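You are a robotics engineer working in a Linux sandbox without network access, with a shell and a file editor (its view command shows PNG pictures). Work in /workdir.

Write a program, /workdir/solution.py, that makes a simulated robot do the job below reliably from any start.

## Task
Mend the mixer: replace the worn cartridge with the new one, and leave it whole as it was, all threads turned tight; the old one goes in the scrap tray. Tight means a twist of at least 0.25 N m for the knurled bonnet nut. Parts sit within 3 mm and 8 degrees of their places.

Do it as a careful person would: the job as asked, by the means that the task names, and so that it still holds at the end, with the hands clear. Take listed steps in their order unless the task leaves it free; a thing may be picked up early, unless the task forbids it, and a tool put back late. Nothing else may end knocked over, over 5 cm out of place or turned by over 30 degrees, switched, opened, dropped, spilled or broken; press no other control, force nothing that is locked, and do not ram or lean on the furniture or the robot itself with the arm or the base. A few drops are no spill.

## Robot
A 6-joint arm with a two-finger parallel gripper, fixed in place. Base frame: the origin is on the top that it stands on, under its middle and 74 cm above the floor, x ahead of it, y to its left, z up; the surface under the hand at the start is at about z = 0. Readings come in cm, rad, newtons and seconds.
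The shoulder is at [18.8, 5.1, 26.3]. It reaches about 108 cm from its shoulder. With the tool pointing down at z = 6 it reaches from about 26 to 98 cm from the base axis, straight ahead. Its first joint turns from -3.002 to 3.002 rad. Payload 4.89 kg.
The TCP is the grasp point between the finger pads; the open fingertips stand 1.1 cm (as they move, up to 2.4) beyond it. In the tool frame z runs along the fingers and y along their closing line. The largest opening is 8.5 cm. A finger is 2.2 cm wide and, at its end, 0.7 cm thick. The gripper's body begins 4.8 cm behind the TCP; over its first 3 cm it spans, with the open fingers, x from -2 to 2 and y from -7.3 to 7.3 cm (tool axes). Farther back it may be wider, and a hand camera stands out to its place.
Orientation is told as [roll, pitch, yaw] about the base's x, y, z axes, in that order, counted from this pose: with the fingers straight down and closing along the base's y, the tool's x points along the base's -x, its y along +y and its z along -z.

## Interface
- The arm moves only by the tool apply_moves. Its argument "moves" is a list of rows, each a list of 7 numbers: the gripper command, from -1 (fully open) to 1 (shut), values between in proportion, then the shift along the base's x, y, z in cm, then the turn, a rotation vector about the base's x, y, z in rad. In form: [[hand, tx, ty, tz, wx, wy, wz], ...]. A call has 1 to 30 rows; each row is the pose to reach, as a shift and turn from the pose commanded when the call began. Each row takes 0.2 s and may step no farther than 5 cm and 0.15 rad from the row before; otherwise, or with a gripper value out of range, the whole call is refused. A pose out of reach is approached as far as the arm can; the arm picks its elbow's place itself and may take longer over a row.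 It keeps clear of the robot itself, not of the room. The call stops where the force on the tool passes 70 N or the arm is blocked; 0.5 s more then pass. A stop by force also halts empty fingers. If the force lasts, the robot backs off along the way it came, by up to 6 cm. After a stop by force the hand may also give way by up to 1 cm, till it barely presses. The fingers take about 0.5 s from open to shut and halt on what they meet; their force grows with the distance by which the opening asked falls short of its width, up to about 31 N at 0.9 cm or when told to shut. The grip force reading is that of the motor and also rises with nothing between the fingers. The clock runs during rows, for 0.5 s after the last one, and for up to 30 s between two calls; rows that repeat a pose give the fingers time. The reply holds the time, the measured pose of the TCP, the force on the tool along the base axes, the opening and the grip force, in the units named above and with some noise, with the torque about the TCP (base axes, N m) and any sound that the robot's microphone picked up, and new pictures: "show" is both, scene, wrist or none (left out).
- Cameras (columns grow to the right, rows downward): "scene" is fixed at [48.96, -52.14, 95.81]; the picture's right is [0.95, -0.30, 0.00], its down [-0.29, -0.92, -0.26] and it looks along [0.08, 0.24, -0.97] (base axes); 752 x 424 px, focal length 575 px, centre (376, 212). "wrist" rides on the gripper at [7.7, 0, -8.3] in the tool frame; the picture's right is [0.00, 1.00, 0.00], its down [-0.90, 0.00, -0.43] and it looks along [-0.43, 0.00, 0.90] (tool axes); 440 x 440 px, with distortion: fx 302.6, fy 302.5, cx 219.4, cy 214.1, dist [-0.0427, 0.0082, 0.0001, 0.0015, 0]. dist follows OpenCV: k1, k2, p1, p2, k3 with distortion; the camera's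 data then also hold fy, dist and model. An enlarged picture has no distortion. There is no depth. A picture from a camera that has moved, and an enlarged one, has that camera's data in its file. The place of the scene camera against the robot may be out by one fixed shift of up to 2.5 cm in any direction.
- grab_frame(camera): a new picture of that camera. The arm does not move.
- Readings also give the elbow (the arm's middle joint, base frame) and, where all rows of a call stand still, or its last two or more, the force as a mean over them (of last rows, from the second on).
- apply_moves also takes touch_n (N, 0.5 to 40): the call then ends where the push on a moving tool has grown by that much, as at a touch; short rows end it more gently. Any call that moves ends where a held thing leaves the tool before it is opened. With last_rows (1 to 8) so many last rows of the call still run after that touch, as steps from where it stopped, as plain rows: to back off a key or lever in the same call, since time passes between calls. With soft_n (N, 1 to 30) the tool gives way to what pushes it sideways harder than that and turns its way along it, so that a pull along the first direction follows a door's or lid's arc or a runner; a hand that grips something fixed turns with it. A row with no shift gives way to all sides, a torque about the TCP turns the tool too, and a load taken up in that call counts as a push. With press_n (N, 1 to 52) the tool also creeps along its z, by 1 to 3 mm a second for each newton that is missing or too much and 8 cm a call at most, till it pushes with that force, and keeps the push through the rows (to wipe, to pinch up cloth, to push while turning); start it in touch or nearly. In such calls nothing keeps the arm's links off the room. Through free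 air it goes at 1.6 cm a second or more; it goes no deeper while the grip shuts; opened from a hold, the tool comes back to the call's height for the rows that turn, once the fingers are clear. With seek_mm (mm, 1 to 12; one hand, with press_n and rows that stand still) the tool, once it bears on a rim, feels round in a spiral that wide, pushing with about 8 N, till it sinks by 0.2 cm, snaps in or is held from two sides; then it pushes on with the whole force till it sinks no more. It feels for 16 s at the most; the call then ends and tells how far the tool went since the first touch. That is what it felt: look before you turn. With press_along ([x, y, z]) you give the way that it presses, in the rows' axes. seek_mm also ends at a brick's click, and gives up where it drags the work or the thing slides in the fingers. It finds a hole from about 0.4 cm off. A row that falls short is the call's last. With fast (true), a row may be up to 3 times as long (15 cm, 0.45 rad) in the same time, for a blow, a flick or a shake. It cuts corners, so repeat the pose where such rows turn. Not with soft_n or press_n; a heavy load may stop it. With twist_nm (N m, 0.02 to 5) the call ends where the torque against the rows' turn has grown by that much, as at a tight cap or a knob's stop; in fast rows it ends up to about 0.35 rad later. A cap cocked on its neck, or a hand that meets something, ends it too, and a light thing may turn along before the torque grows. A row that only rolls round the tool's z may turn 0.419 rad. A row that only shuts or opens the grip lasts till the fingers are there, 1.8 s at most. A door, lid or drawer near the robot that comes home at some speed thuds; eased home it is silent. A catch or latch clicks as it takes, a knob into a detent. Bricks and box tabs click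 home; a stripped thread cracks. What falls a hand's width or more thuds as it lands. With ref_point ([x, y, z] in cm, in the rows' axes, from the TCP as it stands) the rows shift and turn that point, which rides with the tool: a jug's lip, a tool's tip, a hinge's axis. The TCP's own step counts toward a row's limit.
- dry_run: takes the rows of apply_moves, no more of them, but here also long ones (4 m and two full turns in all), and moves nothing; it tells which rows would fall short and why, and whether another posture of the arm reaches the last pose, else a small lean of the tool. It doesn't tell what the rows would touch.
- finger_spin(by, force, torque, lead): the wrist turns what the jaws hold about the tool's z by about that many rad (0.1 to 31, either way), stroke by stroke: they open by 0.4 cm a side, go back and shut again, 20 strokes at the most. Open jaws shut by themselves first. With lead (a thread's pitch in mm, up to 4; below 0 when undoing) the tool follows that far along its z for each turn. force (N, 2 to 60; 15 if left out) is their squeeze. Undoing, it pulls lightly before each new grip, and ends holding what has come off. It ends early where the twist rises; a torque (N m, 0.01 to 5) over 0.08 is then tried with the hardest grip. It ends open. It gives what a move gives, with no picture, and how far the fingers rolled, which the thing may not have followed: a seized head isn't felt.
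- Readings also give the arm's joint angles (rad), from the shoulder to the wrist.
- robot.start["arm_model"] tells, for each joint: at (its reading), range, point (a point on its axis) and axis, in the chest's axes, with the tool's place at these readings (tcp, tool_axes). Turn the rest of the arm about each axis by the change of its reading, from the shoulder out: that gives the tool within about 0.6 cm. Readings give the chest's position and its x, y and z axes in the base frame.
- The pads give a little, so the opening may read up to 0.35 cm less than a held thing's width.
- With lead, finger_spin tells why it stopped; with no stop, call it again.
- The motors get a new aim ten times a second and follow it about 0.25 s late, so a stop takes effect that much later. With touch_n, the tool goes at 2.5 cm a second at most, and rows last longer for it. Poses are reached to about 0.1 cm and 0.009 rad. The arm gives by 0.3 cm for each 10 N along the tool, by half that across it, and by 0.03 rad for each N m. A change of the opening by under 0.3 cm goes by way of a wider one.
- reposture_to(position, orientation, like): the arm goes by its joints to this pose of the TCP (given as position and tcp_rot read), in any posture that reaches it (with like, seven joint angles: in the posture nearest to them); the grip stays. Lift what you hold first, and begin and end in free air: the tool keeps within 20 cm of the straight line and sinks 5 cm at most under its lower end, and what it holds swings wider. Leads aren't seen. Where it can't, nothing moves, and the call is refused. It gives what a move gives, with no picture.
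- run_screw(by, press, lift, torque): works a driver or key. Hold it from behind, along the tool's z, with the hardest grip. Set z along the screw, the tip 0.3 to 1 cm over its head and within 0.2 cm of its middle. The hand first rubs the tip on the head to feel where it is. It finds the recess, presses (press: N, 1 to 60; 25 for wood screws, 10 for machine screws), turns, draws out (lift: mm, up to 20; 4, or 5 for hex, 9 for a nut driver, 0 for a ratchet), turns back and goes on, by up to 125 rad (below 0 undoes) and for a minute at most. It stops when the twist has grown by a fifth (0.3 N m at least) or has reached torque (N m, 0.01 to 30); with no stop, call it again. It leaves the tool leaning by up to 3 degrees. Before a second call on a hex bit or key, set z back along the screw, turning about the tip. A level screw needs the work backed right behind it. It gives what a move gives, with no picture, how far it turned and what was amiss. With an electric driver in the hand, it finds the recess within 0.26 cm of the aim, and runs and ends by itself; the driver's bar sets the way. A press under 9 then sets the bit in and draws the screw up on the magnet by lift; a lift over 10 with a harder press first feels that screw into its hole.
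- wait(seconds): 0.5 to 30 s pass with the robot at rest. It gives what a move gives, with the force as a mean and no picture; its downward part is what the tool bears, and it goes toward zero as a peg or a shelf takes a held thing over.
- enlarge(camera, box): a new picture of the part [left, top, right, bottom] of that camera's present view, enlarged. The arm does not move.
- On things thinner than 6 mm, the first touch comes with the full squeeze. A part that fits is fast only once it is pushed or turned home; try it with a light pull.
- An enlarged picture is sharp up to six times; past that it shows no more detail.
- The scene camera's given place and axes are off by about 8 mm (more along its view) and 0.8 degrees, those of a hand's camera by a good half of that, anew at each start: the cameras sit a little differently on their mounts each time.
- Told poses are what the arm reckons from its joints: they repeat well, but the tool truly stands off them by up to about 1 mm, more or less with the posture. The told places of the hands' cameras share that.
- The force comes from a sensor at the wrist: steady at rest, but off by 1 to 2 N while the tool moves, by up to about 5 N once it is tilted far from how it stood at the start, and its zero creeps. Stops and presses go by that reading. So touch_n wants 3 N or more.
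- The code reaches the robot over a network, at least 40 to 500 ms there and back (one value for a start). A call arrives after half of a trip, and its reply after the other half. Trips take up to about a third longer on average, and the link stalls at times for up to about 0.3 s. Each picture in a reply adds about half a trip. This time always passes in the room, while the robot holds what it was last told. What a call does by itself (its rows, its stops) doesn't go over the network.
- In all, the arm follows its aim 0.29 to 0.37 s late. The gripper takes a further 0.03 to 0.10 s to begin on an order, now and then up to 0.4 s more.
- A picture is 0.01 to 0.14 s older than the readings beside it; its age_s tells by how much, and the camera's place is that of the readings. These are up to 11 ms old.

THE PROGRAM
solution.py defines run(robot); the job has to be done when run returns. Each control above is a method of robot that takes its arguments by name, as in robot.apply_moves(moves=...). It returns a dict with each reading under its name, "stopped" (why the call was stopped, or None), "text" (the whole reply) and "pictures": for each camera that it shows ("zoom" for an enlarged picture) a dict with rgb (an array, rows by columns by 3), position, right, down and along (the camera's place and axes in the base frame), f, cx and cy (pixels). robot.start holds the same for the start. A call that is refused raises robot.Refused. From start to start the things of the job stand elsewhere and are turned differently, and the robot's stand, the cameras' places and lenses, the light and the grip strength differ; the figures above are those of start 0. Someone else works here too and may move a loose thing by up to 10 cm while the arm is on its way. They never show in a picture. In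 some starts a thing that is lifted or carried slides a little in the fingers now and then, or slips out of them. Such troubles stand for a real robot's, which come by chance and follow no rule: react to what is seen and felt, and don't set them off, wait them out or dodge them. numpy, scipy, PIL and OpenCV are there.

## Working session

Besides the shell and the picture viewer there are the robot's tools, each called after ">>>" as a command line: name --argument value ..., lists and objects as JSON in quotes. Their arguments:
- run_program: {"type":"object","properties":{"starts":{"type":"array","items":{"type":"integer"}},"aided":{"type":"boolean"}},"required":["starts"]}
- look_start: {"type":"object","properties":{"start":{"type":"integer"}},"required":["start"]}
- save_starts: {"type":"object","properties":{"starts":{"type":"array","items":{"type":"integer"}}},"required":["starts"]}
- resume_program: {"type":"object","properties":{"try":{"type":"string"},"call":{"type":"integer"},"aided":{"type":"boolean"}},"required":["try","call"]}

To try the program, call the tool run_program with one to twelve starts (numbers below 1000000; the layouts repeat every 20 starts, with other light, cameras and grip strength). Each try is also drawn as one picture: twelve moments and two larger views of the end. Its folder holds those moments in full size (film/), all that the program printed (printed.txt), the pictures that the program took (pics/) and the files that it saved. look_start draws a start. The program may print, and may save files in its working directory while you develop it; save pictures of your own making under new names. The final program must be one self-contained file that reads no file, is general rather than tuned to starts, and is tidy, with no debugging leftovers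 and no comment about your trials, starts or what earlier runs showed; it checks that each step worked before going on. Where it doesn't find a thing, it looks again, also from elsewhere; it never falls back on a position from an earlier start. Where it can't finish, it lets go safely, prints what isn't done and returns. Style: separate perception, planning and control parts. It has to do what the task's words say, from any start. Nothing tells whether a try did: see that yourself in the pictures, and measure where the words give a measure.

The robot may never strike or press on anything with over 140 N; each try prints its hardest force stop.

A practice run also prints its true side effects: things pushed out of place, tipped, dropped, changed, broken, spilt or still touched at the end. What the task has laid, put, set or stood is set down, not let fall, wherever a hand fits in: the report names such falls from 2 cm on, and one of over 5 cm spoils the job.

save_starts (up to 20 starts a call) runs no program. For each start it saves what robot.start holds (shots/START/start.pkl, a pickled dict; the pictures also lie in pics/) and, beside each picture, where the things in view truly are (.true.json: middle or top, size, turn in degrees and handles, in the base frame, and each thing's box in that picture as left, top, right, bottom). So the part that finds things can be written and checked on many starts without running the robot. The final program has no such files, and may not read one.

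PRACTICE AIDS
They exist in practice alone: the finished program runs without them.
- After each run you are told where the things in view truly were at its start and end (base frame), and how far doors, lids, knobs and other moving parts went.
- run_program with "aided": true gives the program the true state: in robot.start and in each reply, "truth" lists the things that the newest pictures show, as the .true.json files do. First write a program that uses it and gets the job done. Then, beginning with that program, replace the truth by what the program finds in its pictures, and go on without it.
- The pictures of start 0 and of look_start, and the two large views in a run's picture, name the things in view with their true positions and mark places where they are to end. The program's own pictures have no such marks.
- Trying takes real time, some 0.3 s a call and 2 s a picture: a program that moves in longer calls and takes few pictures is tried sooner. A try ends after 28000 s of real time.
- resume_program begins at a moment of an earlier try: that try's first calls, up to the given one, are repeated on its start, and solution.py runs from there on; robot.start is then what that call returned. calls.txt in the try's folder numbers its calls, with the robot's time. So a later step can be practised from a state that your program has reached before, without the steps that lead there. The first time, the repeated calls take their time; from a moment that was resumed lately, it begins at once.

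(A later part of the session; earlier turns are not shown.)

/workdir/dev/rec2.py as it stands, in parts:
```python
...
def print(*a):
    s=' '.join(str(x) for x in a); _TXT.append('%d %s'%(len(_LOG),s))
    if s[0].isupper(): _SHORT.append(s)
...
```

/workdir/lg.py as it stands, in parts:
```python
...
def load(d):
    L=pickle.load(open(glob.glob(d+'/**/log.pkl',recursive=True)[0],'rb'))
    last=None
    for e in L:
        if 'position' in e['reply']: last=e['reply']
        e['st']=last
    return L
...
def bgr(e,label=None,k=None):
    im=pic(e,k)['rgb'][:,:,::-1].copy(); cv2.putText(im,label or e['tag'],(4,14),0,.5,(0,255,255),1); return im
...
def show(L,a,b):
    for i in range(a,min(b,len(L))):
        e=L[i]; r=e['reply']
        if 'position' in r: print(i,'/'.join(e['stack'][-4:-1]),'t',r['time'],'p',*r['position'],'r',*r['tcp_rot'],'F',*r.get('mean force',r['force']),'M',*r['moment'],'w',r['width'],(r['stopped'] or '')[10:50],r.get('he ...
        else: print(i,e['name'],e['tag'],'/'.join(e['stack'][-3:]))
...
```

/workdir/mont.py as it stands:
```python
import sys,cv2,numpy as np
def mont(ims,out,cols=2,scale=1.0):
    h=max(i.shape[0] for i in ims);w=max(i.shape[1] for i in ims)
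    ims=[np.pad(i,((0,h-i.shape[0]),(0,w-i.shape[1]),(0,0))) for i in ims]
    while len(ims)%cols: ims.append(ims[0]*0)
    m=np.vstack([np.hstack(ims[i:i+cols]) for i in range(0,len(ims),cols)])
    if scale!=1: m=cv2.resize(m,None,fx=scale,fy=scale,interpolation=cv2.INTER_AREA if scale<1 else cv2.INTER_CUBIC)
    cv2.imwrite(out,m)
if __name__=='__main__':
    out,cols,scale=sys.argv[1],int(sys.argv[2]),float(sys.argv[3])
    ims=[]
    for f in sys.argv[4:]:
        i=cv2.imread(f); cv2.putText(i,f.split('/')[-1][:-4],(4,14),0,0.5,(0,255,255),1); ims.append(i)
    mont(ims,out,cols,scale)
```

>>> run_program --starts '[40,41,42,43,45,46,47,48,49,50]' --aided true

```text
start 40: the program ran to its end; ended at 603 s after 330 calls; force stops 0; side effects: none; picture: runs/013_start40/film.png
truly, at the start (base frame, cm): new cartridge middle [48.0, -21.9, 3.3], turned -80.0 degrees; chrome dome middle [55.0, -31.3, 10.0], turned 10.0 degrees; mixer lever middle [55.6, -34.5, 12.8], turned 10.0 degrees; scrap tray top [75.0, -40.5, 0.4], turned 24.0 degrees; mixer leaflet middle [77.5, -11.6, 13.3], turned -46.0 degrees; fill valve leaflet middle [44.3, 18.8, 13.3], turned -45.0 degrees
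truly, at the end (base frame, cm): chrome dome middle [55.0, -31.3, 10.0], turned 10.0 degrees; mixer lever middle [55.5, -34.5, 12.8], turned 9.0 degrees; worn cartridge middle [75.0, -40.6, 3.7], turned 3.0 degrees; scrap tray top [75.0, -40.5, 0.4], turned 24.0 degrees; mixer leaflet middle [77.5, -11.6, 13.3], turned -46.0 degrees; scrap tray middle [75.0, -40.5, 1.3], turned 24.0 degrees
Setback with the nut: the fingers shut to 0.0 cm and not to 4.6 cm. The mixer is mended. cpu 29

start 41: the program ran to its end; ended at 204 s after 120 calls; force stops 7, the hardest at 76 N; side effects: mx worn is still touched; picture: runs/013_start41/film.png
truly, at the start (base frame, cm): new cartridge middle [23.0, -72.1, 3.3], turned 137.0 degrees; chrome dome middle [26.8, -51.0, 10.0], turned -35.0 degrees; mixer lever middle [24.9, -53.7, 12.8], turned -35.0 degrees; scrap tray top [31.8, -76.5, 0.4], turned -90.0 degrees; yellow lock ring middle [30.3, -9.5, 0.7], turned -90.0 degrees; black float middle [38.3, -8.5, 2.2], turned -90.0 degrees
truly, at the end (base frame, cm): new cartridge middle [23.0, -72.1, 3.3], turned 137.0 degrees; knurled bonnet nut middle [9.8, -65.6, 2.8], turned -4.0 degrees; chrome dome middle [35.7, -40.0, 1.2], turned -35.0 degrees; mixer lever middle [13.7, -41.0, 1.3], turned -35.0 degrees; worn cartridge middle [9.7, -65.6, 3.2], turned -98.0 degrees; scrap tray top [31.8, -76.5, 0.4], turned -90.0 degrees; scrap tray middle [31.8, -76.5, 1.3], turned -90.0 degrees; mixer leaflet middle [53.5, -60.5, 13.3], turned -104.0 degrees
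Setback with the nut: the arm did not arrive (stopped in row 6: the force on the tool passed its limit at 76 N (the readings are from after the stop); the commanded pose is now the measured one). Setback with the nut: the arm did not arrive (stopped in row 2: the force on the tool passed its limit at 76 N (the readings are from after the stop); the commanded pose is now the measured one). Setback with the nut: the arm did not arrive (stopped in row 2: the force on the tool passed its limit at 75 N (the readings are from after the stop); the commanded pose is now the measured one). Setback with the nut: the arm did not arrive (stopped in row 2: the force on the tool passed its limit at 75 N (the readings are from after the stop); the commanded pose is now the measured one). Setback with the nut: the arm did not arrive (stopped in row 2: the force on the tool passed its limit at 74 N (the readings are from after the stop); the commanded pose is now the measured one). Setback with the nut: the arm did not arrive (stopped in row 2: the force on the tool passed its limit at 74 N (the readings are from after the stop); the commanded pose is now the measured one). Stopped, since too many setbacks with the nut. Not done: undo the bonnet nut; put the worn cartridge in the scrap tray; fit the new cartridge; tighten the bonnet nut; fit the dome; fit the lever. The hand could not be taken clear: the arm did not arrive (stopped in row 2: the force on the tool passed its limit at 73 N (the readings are from after the stop); the commanded pose is now the measured one). cpu 8

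start 42: the program ran to its end; ended at 644 s after 330 calls; force stops 0; side effects: none; picture: runs/013_start42/film.png
truly, at the start (base frame, cm): new cartridge middle [53.2, -23.6, 3.3], turned -84.0 degrees; chrome dome middle [44.4, -13.6, 10.0], turned 10.0 degrees; mixer lever middle [45.0, -16.8, 12.8], turned 10.0 degrees; scrap tray top [67.8, -23.3, 0.4], turned 139.0 degrees
truly, at the end (base frame, cm): chrome dome middle [44.4, -13.6, 10.0], turned 10.0 degrees; mixer lever middle [45.0, -16.8, 12.8], turned 10.0 degrees; worn cartridge middle [67.9, -23.4, 3.7], turned 10.0 degrees; scrap tray top [67.8, -23.3, 0.4], turned 139.0 degrees; mixer leaflet middle [66.0, 4.9, 13.3], turned -39.0 degrees; scrap tray middle [67.8, -23.3, 1.3], turned 139.0 degrees
The mixer is mended. cpu 35

start 43: the program ran to its end; ended at 659 s after 334 calls; force stops 0; side effects: none; picture: runs/013_start43/film.png
truly, at the start (base frame, cm): new cartridge middle [10.0, -31.3, 3.3], turned -26.0 degrees; chrome dome middle [26.8, -36.0, 10.0], turned -35.0 degrees; mixer lever middle [24.9, -38.7, 12.8], turned -35.0 degrees; scrap tray top [38.4, -39.4, 0.4], turned 81.0 degrees; scrap tray middle [38.4, -39.4, 1.3], turned 81.0 degrees; mixer leaflet middle [57.0, -50.6, 13.3], turned -89.0 degrees
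truly, at the end (base frame, cm): chrome dome middle [26.8, -36.0, 10.0], turned -35.0 degrees; mixer lever middle [25.0, -38.7, 12.8], turned -35.0 degrees; worn cartridge middle [38.3, -39.4, 3.7], turned -35.0 degrees; scrap tray top [38.4, -39.4, 0.4], turned 81.0 degrees; scrap tray middle [38.4, -39.4, 1.3], turned 81.0 degrees; mixer leaflet middle [57.0, -50.6, 13.3], turned -89.0 degrees
Setback with the new cartridge: the fingers shut to 0.0 cm and not to 0.9 cm. The mixer is mended. cpu 35

start 45: the program ran to its end; ended at 720 s after 324 calls; force stops 0; side effects: none; picture: runs/013_start45/film.png
truly, at the start (base frame, cm): new cartridge middle [59.0, -19.5, 3.3], turned 88.0 degrees; chrome dome middle [47.9, -10.0, 10.0], turned 10.0 degrees; mixer lever middle [48.5, -13.2, 12.8], turned 10.0 degrees; scrap tray top [69.5, -24.5, 0.4], turned -45.0 degrees
truly, at the end (base frame, cm): chrome dome middle [47.9, -10.0, 10.0], turned 10.0 degrees; mixer lever middle [48.5, -13.2, 12.8], turned 9.0 degrees; worn cartridge middle [69.5, -24.6, 3.7], turned 10.0 degrees; scrap tray top [69.5, -24.5, 0.4], turned -45.0 degrees; mixer leaflet middle [79.3, -3.9, 13.3], turned -60.0 degrees; scrap tray middle [69.5, -24.5, 1.3], turned -45.0 degrees
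The mixer is mended. cpu 37

start 46: the program ran to its end; ended at 636 s after 337 calls; force stops 0; side effects: none; picture: runs/013_start46/film.png
truly, at the start (base frame, cm): new cartridge middle [57.8, -32.7, 3.3], turned -174.0 degrees; chrome dome middle [47.9, -24.2, 10.0], turned 10.0 degrees; mixer lever middle [48.5, -27.4, 12.8], turned 10.0 degrees; scrap tray top [69.5, -38.7, 0.4], turned -45.0 degrees; scrap tray middle [69.5, -38.7, 1.3], turned -45.0 degrees; mixer leaflet middle [67.8, -8.0, 13.3], turned -47.0 degrees
truly, at the end (base frame, cm): chrome dome middle [47.9, -24.2, 10.0], turned 10.0 degrees; mixer lever middle [48.5, -27.4, 12.8], turned 10.0 degrees; worn cartridge middle [69.4, -38.7, 3.7], turned 10.0 degrees; scrap tray top [69.5, -38.7, 0.4], turned -45.0 degrees; mixer leaflet middle [67.8, -8.0, 13.3], turned -47.0 degrees; scrap tray middle [69.5, -38.7, 1.3], turned -45.0 degrees
The mixer is mended. cpu 34

start 47: the program ran to its end; ended at 614 s after 331 calls; force stops 0; side effects: none; picture: runs/013_start47/film.png
truly, at the start (base frame, cm): new cartridge middle [63.5, -15.8, 3.3], turned -74.0 degrees; chrome dome middle [55.0, -24.2, 10.0], turned 10.0 degrees; mixer lever middle [55.6, -27.4, 12.8], turned 10.0 degrees; scrap tray top [69.1, -30.8, 0.4], turned 4.0 degrees
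truly, at the end (base frame, cm): chrome dome middle [55.0, -24.2, 10.0], turned 10.0 degrees; mixer lever middle [55.6, -27.4, 12.8], turned 11.0 degrees; worn cartridge middle [69.0, -30.7, 3.7], turned 10.0 degrees; scrap tray top [69.1, -30.8, 0.4], turned 4.0 degrees; scrap tray middle [69.1, -30.8, 1.3], turned 4.0 degrees; mixer leaflet middle [80.3, -7.6, 13.3], turned -41.0 degrees
The mixer is mended. cpu 34

start 48: the program ran to its end; ended at 667 s after 423 calls; force stops 0; side effects: none; picture: runs/013_start48/film.png
truly, at the start (base frame, cm): new cartridge middle [39.3, 4.2, 3.3], turned -74.0 degrees; chrome dome middle [40.9, -10.0, 10.0], turned 10.0 degrees; mixer lever middle [41.4, -13.2, 12.8], turned 10.0 degrees; scrap tray top [62.4, -24.5, 0.4], turned -45.0 degrees
truly, at the end (base frame, cm): chrome dome middle [40.9, -10.0, 10.0], turned 10.0 degrees; mixer lever middle [41.4, -13.2, 12.8], turned 10.0 degrees; worn cartridge middle [62.4, -24.7, 3.7], turned 10.0 degrees; scrap tray top [62.4, -24.5, 0.4], turned -45.0 degrees; mixer leaflet middle [67.3, 3.5, 13.3], turned -50.0 degrees; scrap tray middle [62.4, -24.5, 1.3], turned -45.0 degrees
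Setback with the nut: it slipped out of the fingers. Setback with the new cartridge: the fingers shut to 0.0 cm and not to 0.9 cm. The mixer is mended. cpu 44

start 49: the program ran to its end; ended at 604 s after 319 calls; force stops 0; side effects: none; picture: runs/013_start49/film.png
truly, at the start (base frame, cm): new cartridge middle [49.7, -26.5, 3.3], turned 30.0 degrees; chrome dome middle [40.9, -10.0, 10.0], turned 10.0 degrees; mixer lever middle [41.4, -13.3, 12.8], turned 10.0 degrees; scrap tray top [54.1, -9.4, 0.4], turned -164.0 degrees; mixer leaflet middle [66.7, 5.0, 13.3], turned -46.0 degrees; scrap tray middle [54.1, -9.4, 1.3], turned -164.0 degrees
truly, at the end (base frame, cm): chrome dome middle [40.9, -10.0, 10.0], turned 10.0 degrees; mixer lever middle [41.4, -13.3, 12.8], turned 10.0 degrees; worn cartridge middle [54.2, -9.2, 3.7], turned 70.0 degrees; scrap tray top [54.1, -9.4, 0.4], turned -164.0 degrees; scrap tray middle [54.1, -9.4, 1.3], turned -164.0 degrees; mixer leaflet middle [66.7, 5.0, 13.3], turned -46.0 degrees
The mixer is mended. cpu 25

start 50: the program ran to its end; ended at 348 s after 216 calls; force stops 0; side effects: none; picture: runs/013_start50/film.png
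truly, at the start (base frame, cm): new cartridge middle [61.8, -34.1, 3.3], turned -119.0 degrees; chrome dome middle [55.0, -17.1, 10.0], turned 10.0 degrees; mixer lever middle [55.6, -20.3, 12.8], turned 10.0 degrees; scrap tray top [72.4, -27.2, 0.4], turned -113.0 degrees; fill valve leaflet middle [44.3, 33.0, 13.3], turned -45.0 degrees; black float middle [33.1, 21.1, 2.2], turned -45.0 degrees
truly, at the end (base frame, cm): new cartridge middle [61.8, -34.1, 3.3], turned -119.0 degrees; knurled bonnet nut middle [49.6, -4.2, 2.8], turned 0.0 degrees; chrome dome middle [48.1, -31.1, 1.2], turned -20.0 degrees; mixer lever middle [39.0, -22.6, 1.3], turned 10.0 degrees; worn cartridge middle [49.5, -4.1, 3.3], turned -110.0 degrees; scrap tray top [72.4, -27.2, 0.4], turned -113.0 degrees; mixer leaflet middle [81.6, -5.5, 13.3], turned -34.0 degrees; scrap tray middle [72.4, -27.2, 1.3], turned -113.0 degrees
Setback with the worn cartridge: the fingers shut to 0.0 cm and not to 2.4 cm. Stopped, since the worn cartridge is nowhere to be seen. Not done: put the worn cartridge in the scrap tray; fit the new cartridge; tighten the bonnet nut; fit the dome; fit the lever. cpu 28
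```

```bash
cd /workdir; cut -c1-150 runs/013_start41/trace.txt | head -20; cut -c1-150 runs/013_start50/trace.txt; python - <<'E'
from lg import *
L=load('runs/013_start41'); show(L,60,112)
E
```

```text
27 mixer [ 26.73 -50.96   0.  ] -125.0
36 held lever [-0.01 -0.01  2.59] yaw -124.7 sl 0.3 e0.91 c0.96 
40 held lever [-0.02  0.    2.64] yaw -124.7 sl 0.3 e0.93 c0.95 
53 held dome [ 0.   -0.01  2.36] yaw -125.1 sl 0.3 e0.97 c0.99 
58 held dome [0.   0.01 2.34] yaw -125.1 sl 0.3 e0.80 c1.00 
72 pull 0.01
81 pull 0.01
90 pull 0.0
99 pull 0.31
101 held nut [0.17 0.03 2.99] yaw 81.4 sl 6.3 e0.39 c0.90 UNSURE
102 dry [ 13.2 -55.    2.4] 1.42 0.0 would fall short: row 1, 2 (row 1: joint 6 at its end (1 is at the shoulder); short by 2.2 cm and 0.017 rad; anot
103 dry [ 13.2 -55.    2.4] 1.42 0.0 would fall short: row 1, 2 (row 1: joint 6 at its end (1 is at the shoulder); short by 2.2 cm and 0.017 rad; anot
107 spot refused [ 13.2 -55.    2.4]
109 Setback with the nut: the arm did not arrive (stopped in row 6: the force on the tool passed its limit at 76 N (the readings are from after the st
111 Setback with the nut: the arm did not arrive (stopped in row 2: the force on the tool passed its limit at 76 N (the readings are from after the st
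113 Setback with the nut: the arm did not arrive (stopped in row 2: the force on the tool passed its limit at 75 N (the readings are from after the st
115 Setback with the nut: the arm did not arrive (stopped in row 2: the force on the tool passed its limit at 75 N (the readings are from after the st
117 Setback with the nut: the arm did not arrive (stopped in row 2: the force on the tool passed its limit at 74 N (the readings are from after the st
119 Setback with the nut: the arm did not arrive (stopped in row 2: the force on the tool passed its limit at 74 N (the readings are from after the st
119 Stopped, since too many setbacks with the nut. Not done: undo the bonnet nut; put the worn cartridge in the scrap tray; fit the new cartridge; tig
27 mixer [ 55.04 -17.11   0.  ] -80.1
36 held lever [-0.06  0.02  2.57] yaw -79.5 sl 0.3 e0.84 c0.96 
40 held lever [-0.05  0.06  2.56] yaw -79.5 sl 0.3 e0.84 c0.96 
53 held dome [ 0.   -0.03  2.31] yaw -79.8 sl 0.4 e0.77 c1.00 
58 held dome [0.   0.03 2.27] yaw -110.2 sl 0.3 e0.74 c0.98 
72 pull 0.0
81 pull 0.01
90 pull 0.0
99 pull 0.35
101 held nut [-0.   -0.01  3.22] yaw 129.4 sl 0.3 e0.38 c0.76 UNSURE
106 held nut [-0.   -0.04  2.99] yaw 9.5 sl 0.3 e0.42 c0.77 UNSURE
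117 Setback with the worn cartridge: the fingers shut to 0.0 cm and not to 2.4 cm.
122 mixer worn  [ 54.99 -17.06   6.64] yaw -80.1 sl 0.2 e0.37 c0.73 UNSURE
128 rest worn  [ 57.08 -15.65   1.68] yaw -39.5 sl 89.6 e0.16 c0.66 UNSURE
137 spot worn cartridge [ 56.5 -22.6] 0.11
145 rest worn  [ 59.3  -18.59   1.77] yaw -69.2 sl 90.3 e0.16 c0.38 UNSURE
145 spot worn cartridge [ 57.  -27.1] 0.09
151 rest worn  [ 59.93 -26.17   1.75] yaw -80.2 sl 90.2 e0.17 c0.15 UNSURE
151 spot worn cartridge [ 50.5 -18.1] 0.09
157 rest worn  [ 49.24 -20.76   1.71] yaw 92.9 sl 89.0 e0.15 c0.29 UNSURE
157 spot worn cartridge [ 59.  -14.6] 0.08
165 rest worn  [ 5.590e+01 -1.748e+01 -1.000e-02] yaw 1.6 sl 0.8 e0.17 c0.67 UNSURE
184 spot worn cartridge [32.5 21.4] 0.72
190 rest worn  [ 3.325e+01  2.100e+01 -2.000e-02] yaw -4.8 sl 0.7 e0.30 c0.06 UNSURE
190 spot worn cartridge [34.   6.9] 0.59
197 rest worn  [36.19  4.53  0.  ] yaw -8.5 sl 0.9 e0.33 c0.12 UNSURE
197 spot worn cartridge [ 62.  -34.6] 0.59
204 rest worn  [ 61.98 -34.18  -0.1 ] yaw -24.8 sl 0.1 e0.78 c0.09 UNSURE
204 spot worn cartridge [38.5  2.4] 0.55
210 rest worn  [ 3.583e+01  4.720e+00 -1.000e-02] yaw 3.8 sl 1.1 e0.41 c0.16 UNSURE
215 mixer worn  [ 54.93 -17.02   7.6 ] yaw -79.4 sl 0.1 e0.41 c0.74 UNSURE
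215 Stopped, since the worn cartridge is nowhere to be seen. Not done: put the worn cartridge in the scrap tray; fit the new cartridge; tighten the bo
60 set_down/release/fingers t 94.7 p 35.68 -40.06 2.42 r -0.004 0.004 -2.183 F 0.17 0.21 0.62 M -0.03 0.01 0.0 w 6.96  
61 move/try_move/glide t 96.5 p 35.64 -39.97 7.42 r -0.004 0.004 -2.183 F 0.0 0.4 -0.4 M -0.07 0.0 -0.02 w 6.96  
62 move/try_move/glide t 97.9 p 35.66 -39.97 13.02 r -0.002 0.004 -2.183 F -0.1 0.1 -0.2 M -0.02 -0.01 -0.02 w 6.48  
63 move/try_move/glide t 99.7 p 26.64 -50.98 13.0 r -0.002 0.006 -2.183 F 0.4 -0.4 0.0 M 0.05 0.06 -0.01 w 6.43  
64 move/try_move/glide t 101.5 p 26.65 -50.96 11.26 r -0.003 0.004 -2.183 F 0.2 0.1 0.3 M -0.03 0.02 0.01 w 6.43  
65 fetch/take_off/grasp t 102.6 p 26.78 -51.0 11.27 r -0.003 0.004 -2.183 F -0.3 0.3 0.2 M -0.05 -0.04 0.0 w 6.48  
66 fetch/take_off/grasp t 103.6 p 26.72 -50.91 11.26 r 0.005 -0.002 -2.183 F 0.0 0.1 0.4 M -0.02 -0.01 0.0 w 6.43  
67 fetch/take_off/grasp t 104.6 p 26.78 -51.0 11.25 r -0.003 0.004 -2.175 F 0.3 0.3 0.6 M -0.04 0.04 0.0 w 6.43  
68 take_off/grasp/fingers t 106.7 p 26.78 -51.01 11.28 r -0.002 0.004 -2.175 F -0.14 0.33 0.87 M -0.14 0.0 0.01 w 4.6  
69 unscrew/_stroke/glide t 112.5 p 26.79 -50.97 11.32 r 0.001 -0.002 0.818 F -0.3 1.5 1.4 M 0.04 -0.08 -0.04 w 4.6  
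70 unscrew/_stroke/glide t 114.3 p 26.78 -50.96 11.33 r 0.0 -0.002 1.419 F 0.9 0.3 0.5 M 0.01 0.42 -0.04 w 4.6  
71 take_off/unscrew/glide t 115.7 p 26.78 -50.96 11.34 r 0.0 -0.002 1.421 F 0.23 -1.95 -7.72 M -0.03 -0.35 -0.01 w 4.6  
72 take_off/unscrew/glide t 116.7 p 26.78 -50.96 11.34 r 0.0 -0.002 1.421 F 0.4 0.3 0.3 M 0.02 0.47 0.01 w 4.6  
73 unscrew/_regrip/fingers t 117.9 p 26.78 -50.96 11.34 r 0.0 -0.002 1.421 F 0.1 0.48 0.08 M -0.08 0.02 0.0 w 6.04  
74 unscrew/_regrip/glide t 119.0 p 26.78 -50.96 11.34 r 0.0 -0.002 1.421 F 0.0 0.42 0.16 M -0.08 0.0 0.0 w 6.04  
75 _regrip/roll/glide t 121.4 p 26.77 -50.95 11.32 r -0.001 -0.002 -1.434 F 0.0 0.3 0.3 M -0.05 -0.01 -0.01 w 6.04  
76 _regrip/roll/glide t 123.8 p 26.77 -50.97 11.31 r -0.004 -0.003 1.993 F 0.2 0.3 -0.2 M -0.04 0.01 -0.01 w 6.04  
77 unscrew/_regrip/fingers t 125.7 p 26.77 -50.97 11.32 r -0.002 -0.003 1.995 F 0.2 0.27 0.43 M 0.06 -0.27 0.01 w 4.68  
78 unscrew/_stroke/glide t 131.5 p 26.78 -50.98 11.37 r -0.002 -0.003 -1.312 F -0.2 -0.3 0.3 M 0.07 -0.46 -0.04 w 4.68  
79 unscrew/_stroke/glide t 136.9 p 26.78 -50.99 11.43 r 0.0 -0.003 1.422 F 0.2 0.1 -0.3 M -0.13 -0.2 -0.01 w 4.68  
80 take_off/unscrew/glide t 138.3 p 26.78 -50.99 11.44 r 0.0 -0.003 1.422 F 0.12 -2.37 -9.76 M -0.04 0.08 0.03 w 4.68  
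81 take_off/unscrew/glide t 139.3 p 26.78 -50.99 11.44 r 0.0 -0.003 1.422 F -1.1 1.6 -0.7 M 0.04 -0.43 -0.04 w 4.68  
82 unscrew/_regrip/fingers t 140.6 p 26.78 -50.99 11.44 r 0.0 -0.003 1.422 F -0.09 -0.02 -0.37 M 0.01 -0.01 0.0 w 6.0  
83 unscrew/_regrip/glide t 141.6 p 26.78 -50.99 11.44 r 0.0 -0.003 1.422 F -0.2 -0.11 -0.21 M 0.02 -0.05 0.0 w 6.0  
84 _regrip/roll/glide t 144.0 p 26.71 -50.98 11.43 r -0.002 -0.003 -1.431 F -0.1 0.2 0.1 M -0.03 -0.01 -0.01 w 6.0  
85 _regrip/roll/glide t 146.4 p 26.71 -51.02 11.42 r -0.004 -0.005 2.0 F 0.2 0.0 -0.1 M -0.01 0.01 0.0 w 6.0  
86 unscrew/_regrip/fingers t 148.3 p 26.8 -51.01 11.43 r -0.003 -0.004 2.002 F 0.74 0.05 0.15 M 0.2 -0.46 -0.01 w 4.6  
87 unscrew/_stroke/glide t 154.1 p 26.78 -50.99 11.49 r -0.003 -0.005 -1.316 F 0.2 -0.4 -0.1 M 0.04 0.02 -0.05 w 4.6  
88 unscrew/_stroke/glide t 159.5 p 26.78 -51.01 11.57 r -0.004 -0.005 1.419 F -0.1 0.1 0.0 M 0.0 -0.04 -0.05 w 4.6  
89 take_off/unscrew/glide t 160.9 p 26.78 -51.01 11.57 r -0.002 -0.005 1.419 F 0.42 -2.79 -10.0 M -0.03 0.01 -0.02 w 4.6  
90 take_off/unscrew/glide t 161.9 p 26.78 -51.01 11.57 r -0.002 -0.005 1.419 F -0.2 0.5 -1.0 M 0.03 0.03 -0.02 w 4.6  
91 unscrew/_regrip/fingers t 163.2 p 26.78 -51.01 11.57 r -0.002 -0.005 1.419 F -0.19 -0.13 -0.23 M 0.0 -0.02 -0.02 w 6.04  
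92 unscrew/_regrip/glide t 164.2 p 26.78 -51.01 11.57 r -0.002 -0.005 1.419 F -0.21 -0.17 -0.16 M 0.03 -0.04 -0.02 w 6.04  
93 _regrip/roll/glide t 166.6 p 26.77 -50.98 11.61 r -0.004 0.0 -1.433 F 0.3 -0.2 -0.2 M 0.02 0.03 0.0 w 6.04  
94 _regrip/roll/glide t 169.0 p 26.77 -51.02 11.6 r -0.004 -0.004 1.995 F 0.1 -0.3 0.7 M 0.03 0.0 0.0 w 6.04  
95 unscrew/_regrip/fingers t 170.9 p 26.77 -51.0 11.64 r -0.004 -0.002 1.995 F 0.1 0.12 0.66 M -0.01 -0.04 -0.01 w 4.68  
96 unscrew/_stroke/glide t 176.7 p 26.77 -50.97 11.72 r -0.005 -0.002 -1.316 F 0.2 -0.1 0.5 M 0.0 -0.04 -0.06 w 4.68  
97 unscrew/_stroke/glide t 182.1 p 26.76 -51.0 11.74 r -0.005 -0.002 1.422 F -0.1 -0.1 0.0 M -0.01 -0.03 -0.01 w 4.68  
98 take_off/unscrew/glide t 183.6 p 26.78 -51.01 12.05 r -0.005 -0.002 1.42 F 0.22 0.27 -1.23 M -0.03 0.01 0.0 w 4.68  
99 move/try_move/glide t 186.2 p 26.73 -51.0 15.56 r -0.005 0.0 1.42 F 0.1 0.2 -1.6 M -0.02 -0.01 -0.01 w 0.92  
100 enlarge  take_off/check_load/close_up
101 dry_run  <genexpr>/within_reach/would_arrive
102 dry_run  <genexpr>/within_reach/would_arrive
103 dry_run  <genexpr>/within_reach/would_arrive
104 move/try_move/glide t 188.3 p 26.74 -50.99 17.17 r -0.005 0.0 1.42 F 0.1 0.1 -1.4 M -0.01 0.0 -0.01 w 0.92  
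105 move/try_move/glide t 191.5 p 13.22 -54.99 17.2 r -0.003 -0.002 -0.147 F 0.1 0.2 -1.3 M -0.02 0.02 -0.01 w 0.92  
106 grab_frame  park/glance/wide
107 dry_run  <genexpr>/within_reach/would_arrive
108 move/try_move/glide t 194.2 p 9.83 -65.26 7.11 r -0.003 -0.002 -0.145 F 0.0 1.9 4.0 M 0.02 -0.07 0.01 w 0.92  row 6: the force on the tool passed its 
109 dry_run  <genexpr>/within_reach/would_arrive
110 move/try_move/glide t 195.8 p 9.83 -65.34 7.1 r -0.003 -0.002 -0.145 F -0.1 1.6 4.4 M 0.1 -0.08 0.0 w 0.92  row 2: the force on the tool passed its 
111 dry_run  <genexpr>/within_reach/would_arrive
```

```bash
cd /workdir && grep -h pull runs/013*/trace.txt | tr '\n' ' '; echo; grep UNSURE runs/013*/trace.txt | grep -v start50; grep -h dry runs/013*/trace.txt | head; grep -E ' in |twists' runs/013*/trace.txt | cut -c10-
```

```text
66 pull 0.0 75 pull 0.0 84 pull 0.01 93 pull 0.37 72 pull 0.01 81 pull 0.01 90 pull 0.0 99 pull 0.31 72 pull 0.0 81 pull 0.0 90 pull 0.0 99 pull 0.37 70 pull 0.0 79 pull 0.0 88 pull 0.0 97 pull 0.41 72 pull 0.0 81 pull 0.01 90 pull 0.0 99 pull 0.36 70 pull 0.0 79 pull 0.0 88 pull 0.0 97 pull 0.31 67 pull 0.01 76 pull 0.0 85 pull 0.0 94 pull 0.27 69 pull 0.0 78 pull 0.0 87 pull 0.0 96 pull 0.35 72 pull 0.0 81 pull 0.0 90 pull 0.0 99 pull 0.29 72 pull 0.0 81 pull 0.01 90 pull 0.0 99 pull 0.35 
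runs/013_start40/trace.txt:190 rest nut [ 65.58 -51.96   2.31] yaw -94.8 sl 90.3 e0.06 c0.23 UNSURE
runs/013_start41/trace.txt:101 held nut [0.17 0.03 2.99] yaw 81.4 sl 6.3 e0.39 c0.90 UNSURE
runs/013_start42/trace.txt:147 rest new c [24.66  3.09  1.75] yaw 133.1 sl 90.3 e0.27 c0.49 UNSURE
runs/013_start42/trace.txt:161 rest new c [30.48  9.15  1.71] yaw -45.7 sl 89.6 e0.30 c0.48 UNSURE
runs/013_start43/trace.txt:159 rest new c [  7.11 -28.68   1.69] yaw 6.4 sl 89.5 e0.14 c0.00 UNSURE
runs/013_start45/trace.txt:147 rest new c [2.992e+01 1.082e+01 1.000e-02] yaw 79.1 sl 0.8 e0.15 c0.72 UNSURE
runs/013_start45/trace.txt:162 rest new c [33.82 12.94  1.67] yaw 140.6 sl 87.6 e0.22 c0.48 UNSURE
runs/013_start46/trace.txt:144 rest new c [27.69 -6.94  1.58] yaw 136.9 sl 87.8 e0.24 c0.52 UNSURE
runs/013_start46/trace.txt:158 rest new c [34.23 -1.58  1.79] yaw -43.6 sl 90.5 e0.32 c0.51 UNSURE
runs/013_start47/trace.txt:142 rest new c [39.8  -7.26  1.51] yaw -138.5 sl 86.0 e0.21 c0.67 UNSURE
runs/013_start47/trace.txt:157 rest new c [40.83 -1.27  1.68] yaw -45.7 sl 88.5 e0.23 c0.48 UNSURE
runs/013_start48/trace.txt:112 rest nut [ 46.35 -30.4    2.28] yaw -60.1 sl 89.3 e0.21 c0.74 UNSURE
runs/013_start48/trace.txt:199 rest new c [38.25 -1.29  1.72] yaw 54.0 sl 89.4 e0.06 c0.02 UNSURE
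102 dry [ 13.2 -55.    2.4] 1.42 0.0 would fall short: row 1, 2 (row 1: joint 6 at its end (1 is at the shoulder); short by 2.2 cm and 0.017 rad; another posture of the arm reaches the last pose)
103 dry [ 13.2 -55.    2.4] 1.42 0.0 would fall short: row 1, 2 (row 1: joint 6 at its end (1 is at the shoulder); short by 2.2 cm and 0.017 rad; another posture of the arm reaches the last pose)
start40/trace.txt:160 in new cartridge -0.09 []
start40/trace.txt:224 in nut -0.0 []
start40/trace.txt:255 twists 0.06 [0.05 0.15 0.42 0.42] []
start40/trace.txt:289 in dome 1.69 []
start40/trace.txt:292 in dome 0.16 ['snap']
start40/trace.txt:322 in lever 0.02 ['snap']
start41/trace.txt:109 Setback with the nut: the arm did not arrive (stopped in row 6: the force on the tool passed its limit at 76 N (the readings are from after the stop); the commanded pose is now the measured one).
start41/trace.txt:111 Setback with the nut: the arm did not arrive (stopped in row 2: the force on the tool passed its limit at 76 N (the readings are from after the stop); the commanded pose is now the measured one).
start41/trace.txt:113 Setback with the nut: the arm did not arrive (stopped in row 2: the force on the tool passed its limit at 75 N (the readings are from after the stop); the commanded pose is now the measured one).
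start41/trace.txt:115 Setback with the nut: the arm did not arrive (stopped in row 2: the force on the tool passed its limit at 75 N (the readings are from after the stop); the commanded pose is now the measured one).
start41/trace.txt:117 Setback with the nut: the arm did not arrive (stopped in row 2: the force on the tool passed its limit at 74 N (the readings are from after the stop); the commanded pose is now the measured one).
start41/trace.txt:119 Setback with the nut: the arm did not arrive (stopped in row 2: the force on the tool passed its limit at 74 N (the readings are from after the stop); the commanded pose is now the measured one).
start41/trace.txt:119 Stopped, since too many setbacks with the nut. Not done: undo the bonnet nut; put the worn cartridge in the scrap tray; fit the new cartridge; tighten the bonnet nut; fit the dome; fit the lever.
start41/trace.txt:121 The hand could not be taken clear: the arm did not arrive (stopped in row 2: the force on the tool passed its limit at 73 N (the readings are from after the stop); the commanded pose is now the measured one).
start42/trace.txt:184 in new cartridge 1.4 []
start42/trace.txt:188 in new cartridge -0.21 []
start42/trace.txt:228 in nut -0.02 []
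start42/trace.txt:259 twists -0.02 [0.02 0.31 0.41 0.66] []
start42/trace.txt:293 in dome 0.12 ['snap']
start42/trace.txt:318 in lever 1.5 []
start42/trace.txt:322 in lever 0.02 ['snap']
start43/trace.txt:197 in new cartridge -0.07 []
start43/trace.txt:225 in nut 0.26 []
start43/trace.txt:259 twists -0.15 [0.53 0.49] []
start43/trace.txt:297 in dome 0.11 ['snap']
start43/trace.txt:326 in lever 0.11 ['snap']
start45/trace.txt:188 in new cartridge -0.13 []
start45/trace.txt:220 in nut -0.02 []
start45/trace.txt:253 twists -0.12 [0.28 0.18 0.04 0.6  0.73] []
start45/trace.txt:283 in dome 1.7 []
start45/trace.txt:286 in dome 0.26 ['snap']
start45/trace.txt:316 in lever -0.05 ['snap']
start46/trace.txt:184 in new cartridge -0.04 []
start46/trace.txt:214 in nut -0.05 []
start46/trace.txt:248 twists 0.13 [0.16 0.6  0.34 0.23 0.32 0.11 0.22] []
start46/trace.txt:260 twists 0.29 [0.52 0.4  0.3  0.21 0.05 0.07 0.08] []
start46/trace.txt:267 twists -0.13 [0.73 0.76] []
start46/trace.txt:303 in dome 0.15 ['snap']
start46/trace.txt:329 in lever -0.01 ['snap']
start47/trace.txt:186 in new cartridge -0.01 []
start47/trace.txt:223 in nut -0.06 []
start47/trace.txt:255 twists 0.09 [0.   0.34 0.26 0.47 0.7 ] []
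start47/trace.txt:292 in dome 1.65 []
start47/trace.txt:295 in dome 0.1 ['snap']
start47/trace.txt:323 in lever 0.04 ['snap']
start48/trace.txt:262 in new cartridge -0.07 []
start48/trace.txt:299 in nut -0.09 []
start48/trace.txt:333 twists 0.27 [0.17 0.13 0.04 0.02 0.   0.04 0.05] []
start48/trace.txt:343 twists 0.09 [0.04 0.47 0.44] []
start48/trace.txt:380 in dome 1.63 []
start48/trace.txt:383 in dome 0.1 ['snap']
start48/trace.txt:415 in lever -0.03 ['snap']
start49/trace.txt:172 in new cartridge 2.57 []
start49/trace.txt:176 in new cartridge -0.25 []
start49/trace.txt:213 in nut -0.01 []
start49/trace.txt:245 twists -0.27 [0.39 0.37 0.31 0.55 0.65] []
start49/trace.txt:281 in dome 0.13 ['snap']
start49/trace.txt:311 in lever -0.02 ['snap']
start50/trace.txt:215 Stopped, since the worn cartridge is nowhere to be seen. Not done: put the worn cartridge in the scrap tray; fit the new cartridge; tighten the bonnet nut; fit the dome; fit the lever.
```

```bash
cd /workdir && python - <<'E'
from lg import *
L=load('runs/013_start50'); show(L,95,118)
print(L[99]['reply']['text'])
A=load('runs/013_start41')
print(A[99]['reply']['text'])
ims=[bgr(A[100],'41'),bgr(A[106],'41'),bgr(L[100],'50'),bgr(L[105],'50')]
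for X,i in ((A,100),(A,106),(L,100),(L,105)):
    print(i,X[i]['st']['position'],[(t['name'],t['centre'],t.get('tilt')) for t in X[i]['reply']['truth'] if 'nut' in t['name'] or 'worn' in t['name']])
B=load('runs/013_start48'); show(B,93,104); print(B[96]['reply']['text'])
cv2.imwrite('v/a.png',np.hstack([cv2.resize(i,(440,440)) for i in ims]))
E
cut -c1-150 runs/013_start48/trace.txt | head -24; cat mont.py
```

```text
95 unscrew/_regrip/fingers t 169.1 p 55.02 -17.11 11.67 r -0.002 0.004 2.827 F -0.16 -0.29 -0.05 M 0.05 -0.01 0.01 w 4.67  
96 unscrew/_stroke/glide t 174.8 p 55.01 -17.08 11.74 r -0.003 0.003 -0.48 F -0.4 -0.4 0.1 M 0.06 -0.06 -0.03 w 4.67  
97 unscrew/_stroke/glide t 180.2 p 55.01 -17.1 11.76 r -0.002 0.003 2.26 F -0.1 -0.2 0.2 M 0.01 -0.03 -0.01 w 4.67  
98 take_off/unscrew/glide t 181.5 p 55.0 -17.13 12.11 r -0.002 0.003 2.258 F -0.51 -0.2 -0.75 M 0.05 -0.06 0.01 w 4.67  
99 move/try_move/glide t 184.0 p 55.04 -17.15 15.67 r -0.003 0.005 2.258 F -0.1 -0.2 -1.5 M 0.03 -0.03 0.0 w 2.32  
100 enlarge  take_off/check_load/close_up
101 dry_run  <genexpr>/within_reach/would_arrive
102 move/try_move/glide t 186.2 p 55.01 -17.16 21.31 r -0.003 0.003 2.258 F -0.4 0.3 -1.3 M -0.05 -0.08 0.0 w 2.32  
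103 move/try_move/glide t 190.1 p 49.54 -4.1 21.32 r 0.003 0.005 0.166 F -0.2 -0.1 -1.1 M 0.03 -0.05 0.0 w 2.32  
104 grab_frame  park/glance/wide
105 enlarge  set_down/check_load/close_up
106 set_down/try_move/glide t 198.0 p 49.59 -4.14 6.85 r 0.002 0.004 0.167 F -0.4 0.5 1.1 M -0.06 -0.07 0.0 w 2.32  row 30: the force on the tool changed b 
107 set_down/release/fingers t 199.2 p 49.59 -4.14 6.85 r 0.002 0.004 0.167 F -0.28 0.23 0.17 M -0.05 -0.03 0.0 w 4.21  
108 move/try_move/glide t 200.9 p 49.53 -4.13 11.86 r 0.002 0.004 0.167 F -0.1 -0.2 -0.3 M 0.03 -0.02 -0.01 w 4.21  
109 move/try_move/glide t 202.7 p 49.49 -4.12 21.34 r 0.002 0.004 0.167 F -0.3 0.3 0.3 M -0.03 -0.06 0.01 w 4.21  
110 move/try_move/glide t 205.9 p 55.06 -17.19 21.29 r 0.0 0.005 -1.398 F -0.3 0.2 0.2 M -0.02 -0.05 0.0 w 4.21  
111 move/try_move/glide t 211.0 p 55.09 -17.12 12.62 r 0.0 0.006 -1.395 F -0.2 0.4 0.0 M -0.03 -0.03 0.01 w 4.21  
112 fetch/take_off/grasp t 212.0 p 54.98 -17.17 12.59 r 0.0 0.004 -1.396 F 0.2 0.0 0.1 M 0.0 0.02 0.01 w 4.21  
113 fetch/take_off/grasp t 212.9 p 55.09 -17.1 12.6 r 0.002 -0.005 -1.394 F -0.3 0.0 0.5 M 0.01 -0.06 0.01 w 4.21  
114 fetch/take_off/grasp t 213.9 p 54.94 -17.06 12.61 r 0.002 -0.005 -1.394 F -0.1 0.0 -0.1 M 0.02 -0.02 0.02 w 4.21  
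115 take_off/grasp/fingers t 215.0 p 54.99 -17.13 12.61 r 0.001 -0.002 -1.396 F -0.12 0.1 -0.02 M -0.05 -0.03 0.01 w 0.0  
116 take_off/grasp/fingers t 216.2 p 54.99 -17.13 12.6 r 0.001 -0.002 -1.396 F -0.15 0.16 0.07 M -0.02 0.0 0.01 w 4.15  
117 move/try_move/glide t 219.3 p 54.96 -17.09 18.55 r -0.005 0.0 0.173 F 0.1 -0.1 -0.1 M 0.03 0.0 0.0 w 8.53  
time: 184.0
position: [55.04, -17.15, 15.67]
tcp_rot: [-0.003, 0.005, 2.258]
force: [-0.1, -0.2, -1.5]
moment: [0.03, -0.03, 0.0]
width: 2.32
finger_force: 25.3
joint angles: [-0.599, 0.284, 0.0, 2.058, 2.346, 1.569, -2.857]
elbow: [16.19, -6.08, 67.12]
joints allow a turn about the tool's z of: [5.76, -0.175]
chest position: [0.01, -0.01, 26.29]
chest axes: [[1.0, 0.0, 0.0], [0.0, 1.0, 0.0], [0.0, 0.0, 1.0]]
time: 186.2
position: [26.73, -51.0, 15.56]
tcp_rot: [-0.005, 0.0, 1.42]
force: [0.1, 0.2, -1.6]
moment: [-0.02, -0.01, -0.01]
width: 0.92
finger_force: 40.0
joint angles: [-1.433, 0.347, 0.0, 1.967, 2.316, 1.566, -2.854]
elbow: [8.7, -14.2, 66.3]
joints allow a turn about the tool's z of: [5.76, -0.175]
chest position: [0.02, -0.0, 26.31]
chest axes: [[1.0, 0.0, 0.0], [0.0, 1.0, 0.0], [0.0, 0.0, 1.0]]
100 [26.73, -51.0, 15.56] [('knurled bonnet nut', [26.8, -51.0, 11.1], 1), ('worn cartridge', [26.8, -51.1, 11.6], 1)]
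106 [13.22, -54.99, 17.2] [('knurled bonnet nut', [13.3, -55.0, 12.8], 0), ('worn cartridge', [13.2, -55.0, 13.2], 0)]
100 [55.04, -17.15, 15.67] [('knurled bonnet nut', [55.0, -17.1, 11.6], 0), ('worn cartridge', [55.0, -17.2, 12.0], 0)]
105 [49.54, -4.1, 21.32] [('knurled bonnet nut', [49.6, -4.1, 17.3], 0), ('worn cartridge', [49.5, -4.0, 17.7], 0)]
93 unscrew/_stroke/glide t 162.6 p 40.89 -10.07 11.73 r 0.002 -0.003 -0.543 F 3.5 -1.0 -0.5 M -0.02 0.04 -0.06 w 4.67  
94 unscrew/_stroke/glide t 167.9 p 40.84 -10.01 11.75 r 0.004 -0.002 2.199 F 0.2 1.0 -0.3 M -0.09 0.03 0.0 w 4.67  
95 take_off/unscrew/glide t 169.2 p 40.82 -10.0 12.1 r 0.004 -0.002 2.197 F 0.19 0.74 -1.31 M -0.05 -0.04 -0.02 w 4.67  
96 move/try_move/glide t 171.6 p 40.8 -10.02 15.61 r 0.004 -0.002 2.197 F 0.0 0.5 -1.2 M -0.08 0.0 0.01 w 4.67  
97 enlarge  take_off/check_load/close_up
98 dry_run  <genexpr>/within_reach/would_arrive
99 move/try_move/glide t 172.9 p 40.77 -9.94 17.29 r 0.004 -0.002 2.197 F 0.4 0.2 -1.6 M -0.02 0.07 -0.02 w 4.67  
100 move/try_move/glide t 174.9 p 48.76 -28.58 17.25 r 0.003 0.004 1.674 F 0.1 0.4 -1.2 M -0.08 0.03 0.0 w 4.67  
101 grab_frame  park/glance/wide
102 enlarge  set_down/check_load/close_up
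103 set_down/try_move/glide t 179.2 p 48.81 -28.53 10.32 r 0.005 0.004 1.674 F 0.1 0.5 -0.6 M -0.07 0.02 -0.01 w 0.0  row 16: the held thing left the tool; t 
time: 171.6
position: [40.8, -10.02, 15.61]
tcp_rot: [0.004, -0.002, 2.197]
force: [0.0, 0.5, -1.2]
moment: [-0.08, 0.0, 0.01]
width: 4.67
finger_force: 25.7
joint angles: [-0.656, -0.066, 0.0, 2.464, 2.396, 1.574, -2.855]
elbow: [4.19, 2.28, 68.71]
joints allow a turn about the tool's z of: [5.76, -0.175]
chest position: [0.01, -0.01, 26.31]
chest axes: [[1.0, 0.0, 0.0], [0.0, 1.0, 0.0], [0.0, 0.0, 1.0]]
27 mixer [ 40.81 -10.02   0.  ] -80.1
36 held lever [-0.02  0.    2.61] yaw -79.8 sl 0.5 e0.92 c0.97 
40 held lever [-0.01 -0.01  2.59] yaw -79.7 sl 0.7 e0.90 c0.97 
53 held dome [ 0.   -0.01  2.23] yaw -80.1 sl 0.3 e0.83 c1.00 
58 held dome [-0.   -0.04  2.28] yaw -80.1 sl 0.3 e0.76 c1.00 
69 pull 0.0
78 pull 0.0
87 pull 0.0
96 pull 0.35
98 held nut [ 0.   -0.    2.46] yaw 125.9 sl 0.3 e0.87 c0.81 
103 held nut [0.   0.05 2.44] yaw 95.9 sl 0.3 e0.86 c0.71 
105 Setback with the nut: it slipped out of the fingers.
112 rest nut [ 46.35 -30.4    2.28] yaw -60.1 sl 89.3 e0.21 c0.74 UNSURE
121 spot nut [ 44.8 -29.5] 0.65
127 rest nut [ 4.442e+01 -3.088e+01 -3.000e-02] yaw -0.1 sl 0.4 e0.94 c0.92 
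147 held nut [ 0.   -0.01  2.55] yaw 95.9 sl 0.3 e0.86 c0.88 
160 held worn  [ 0.15 -0.02  5.95] yaw -79.9 sl 0.3 e0.84 c0.98 
164 held worn  [ 0.15 -0.04  5.92] yaw -79.9 sl 0.3 e0.65 c1.00 
167 held worn  [ 0.15 -0.01  5.91] yaw -79.9 sl 0.4 e0.77 c0.99 
179 rest worn  [ 62.29 -24.53   0.2 ] yaw 9.0 sl 0.1 e0.73 c0.93 
179 spot new cartridge [39.8  3.5] 0.28
185 rest new c [39.35  4.26 -0.08] yaw -164.9 sl 0.2 e0.87 c0.94 
193 Setback with the new cartridge: the fingers shut to 0.0 cm and not to 0.9 cm.
199 rest new c [38.25 -1.29  1.72] yaw 54.0 sl 89.4 e0.06 c0.02 UNSURE
import sys,cv2,numpy as np
def mont(ims,out,cols=2,scale=1.0):
    h=max(i.shape[0] for i in ims);w=max(i.shape[1] for i in ims)
    ims=[np.pad(i,((0,h-i.shape[0]),(0,w-i.shape[1]),(0,0))) for i in ims]
    while len(ims)%cols: ims.append(ims[0]*0)
    m=np.vstack([np.hstack(ims[i:i+cols]) for i in range(0,len(ims),cols)])
    if scale!=1: m=cv2.resize(m,None,fx=scale,fy=scale,interpolation=cv2.INTER_AREA if scale<1 else cv2.INTER_CUBIC)
    cv2.imwrite(out,m)
if __name__=='__main__':
    out,cols,scale=sys.argv[1],int(sys.argv[2]),float(sys.argv[3])
    ims=[]
    for f in sys.argv[4:]:
        i=cv2.imread(f); cv2.putText(i,f.split('/')[-1][:-4],(4,14),0,0.5,(0,255,255),1); ims.append(i)
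    mont(ims,out,cols,scale)
```

View /workdir/v/a.png

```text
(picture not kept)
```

```bash
cd /workdir && python - <<'E'
from lg import *
import glob
for d in sorted(glob.glob('runs/01[23]*')):
    L=load(d); tot=0; prev=None; out=[]; ff=[]
    for i,e in enumerate(L):
        r=e['reply']
        if 'screw_on' in e['stack'] and 'position' in r:
            j=r['joint angles'][-1]
            if '_stroke' in e['stack']: tot+=j-L[i-1]['st']['joint angles'][-1]; 
            if '_holds_twist' in e['stack']: out.append('%.2f'%r['moment'][2]); ff.append(r['finger_force'])
            elif 'roll' in e['stack'] and 'roll' not in L[i+1]['stack']: out.append('(open %.2f)'%r['moment'][2])
            elif '_stroke' in e['stack'] and '_stroke' not in L[i+1]['stack']: out.append('[%.1f %.2f%s]'%(tot,r['moment'][2],'!' if r['stopped'] else ''))
    print(d[-2:],' '.join(out[4:]),ff[:1])
E
```

```text
24 [13.8 0.07] (open 0.02) [19.1 -0.52!] (open 0.03) 0.37 0.44 0.38 [36.7]
40 [13.7 0.01] (open 0.00) [19.1 -0.34!] (open 0.01) 0.11 0.21 0.48 0.48 [35.2]
41  []
42 [13.6 -0.05] (open 0.00) [19.1 -0.50!] (open -0.01) -0.04 0.29 0.39 0.64 [43.1]
43 [13.5 0.04] (open 0.00) [19.2 0.04] (open 0.00) [21.4 -0.41!] (open -0.01) 0.38 0.34 [31.8]
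45 [13.4 0.03] (open 0.00) [19.1 -0.11!] (open -0.01) 0.16 0.06 -0.16 0.48 0.61 [36.1]
46 [13.7 0.04] (open 0.03) [19.1 -0.52!] (open 0.01) 0.29 0.73 0.47 0.36 0.45 0.24 0.35 [19.3 -0.13!] (open 0.02) 0.81 0.69 0.59 0.50 0.34 0.22 0.21 [19.6 -0.25!] (open 0.02) 0.60 0.63 [37.6]
47 [13.6 -0.03] (open 0.01) [19.1 -0.51!] (open 0.01) 0.09 0.43 0.35 0.56 0.79 [42.2]
48 [13.5 0.03] (open 0.00) [19.2 0.23] (open -0.03) 0.44 0.40 0.31 0.25 0.27 0.31 0.22 [24.7 0.34] (open -0.02) 0.05 0.56 0.53 [25.9]
49 [13.5 0.02] (open 0.01) [19.1 -0.54!] (open 0.00) 0.12 0.10 0.04 0.28 0.38 [24.2]
50  []
```

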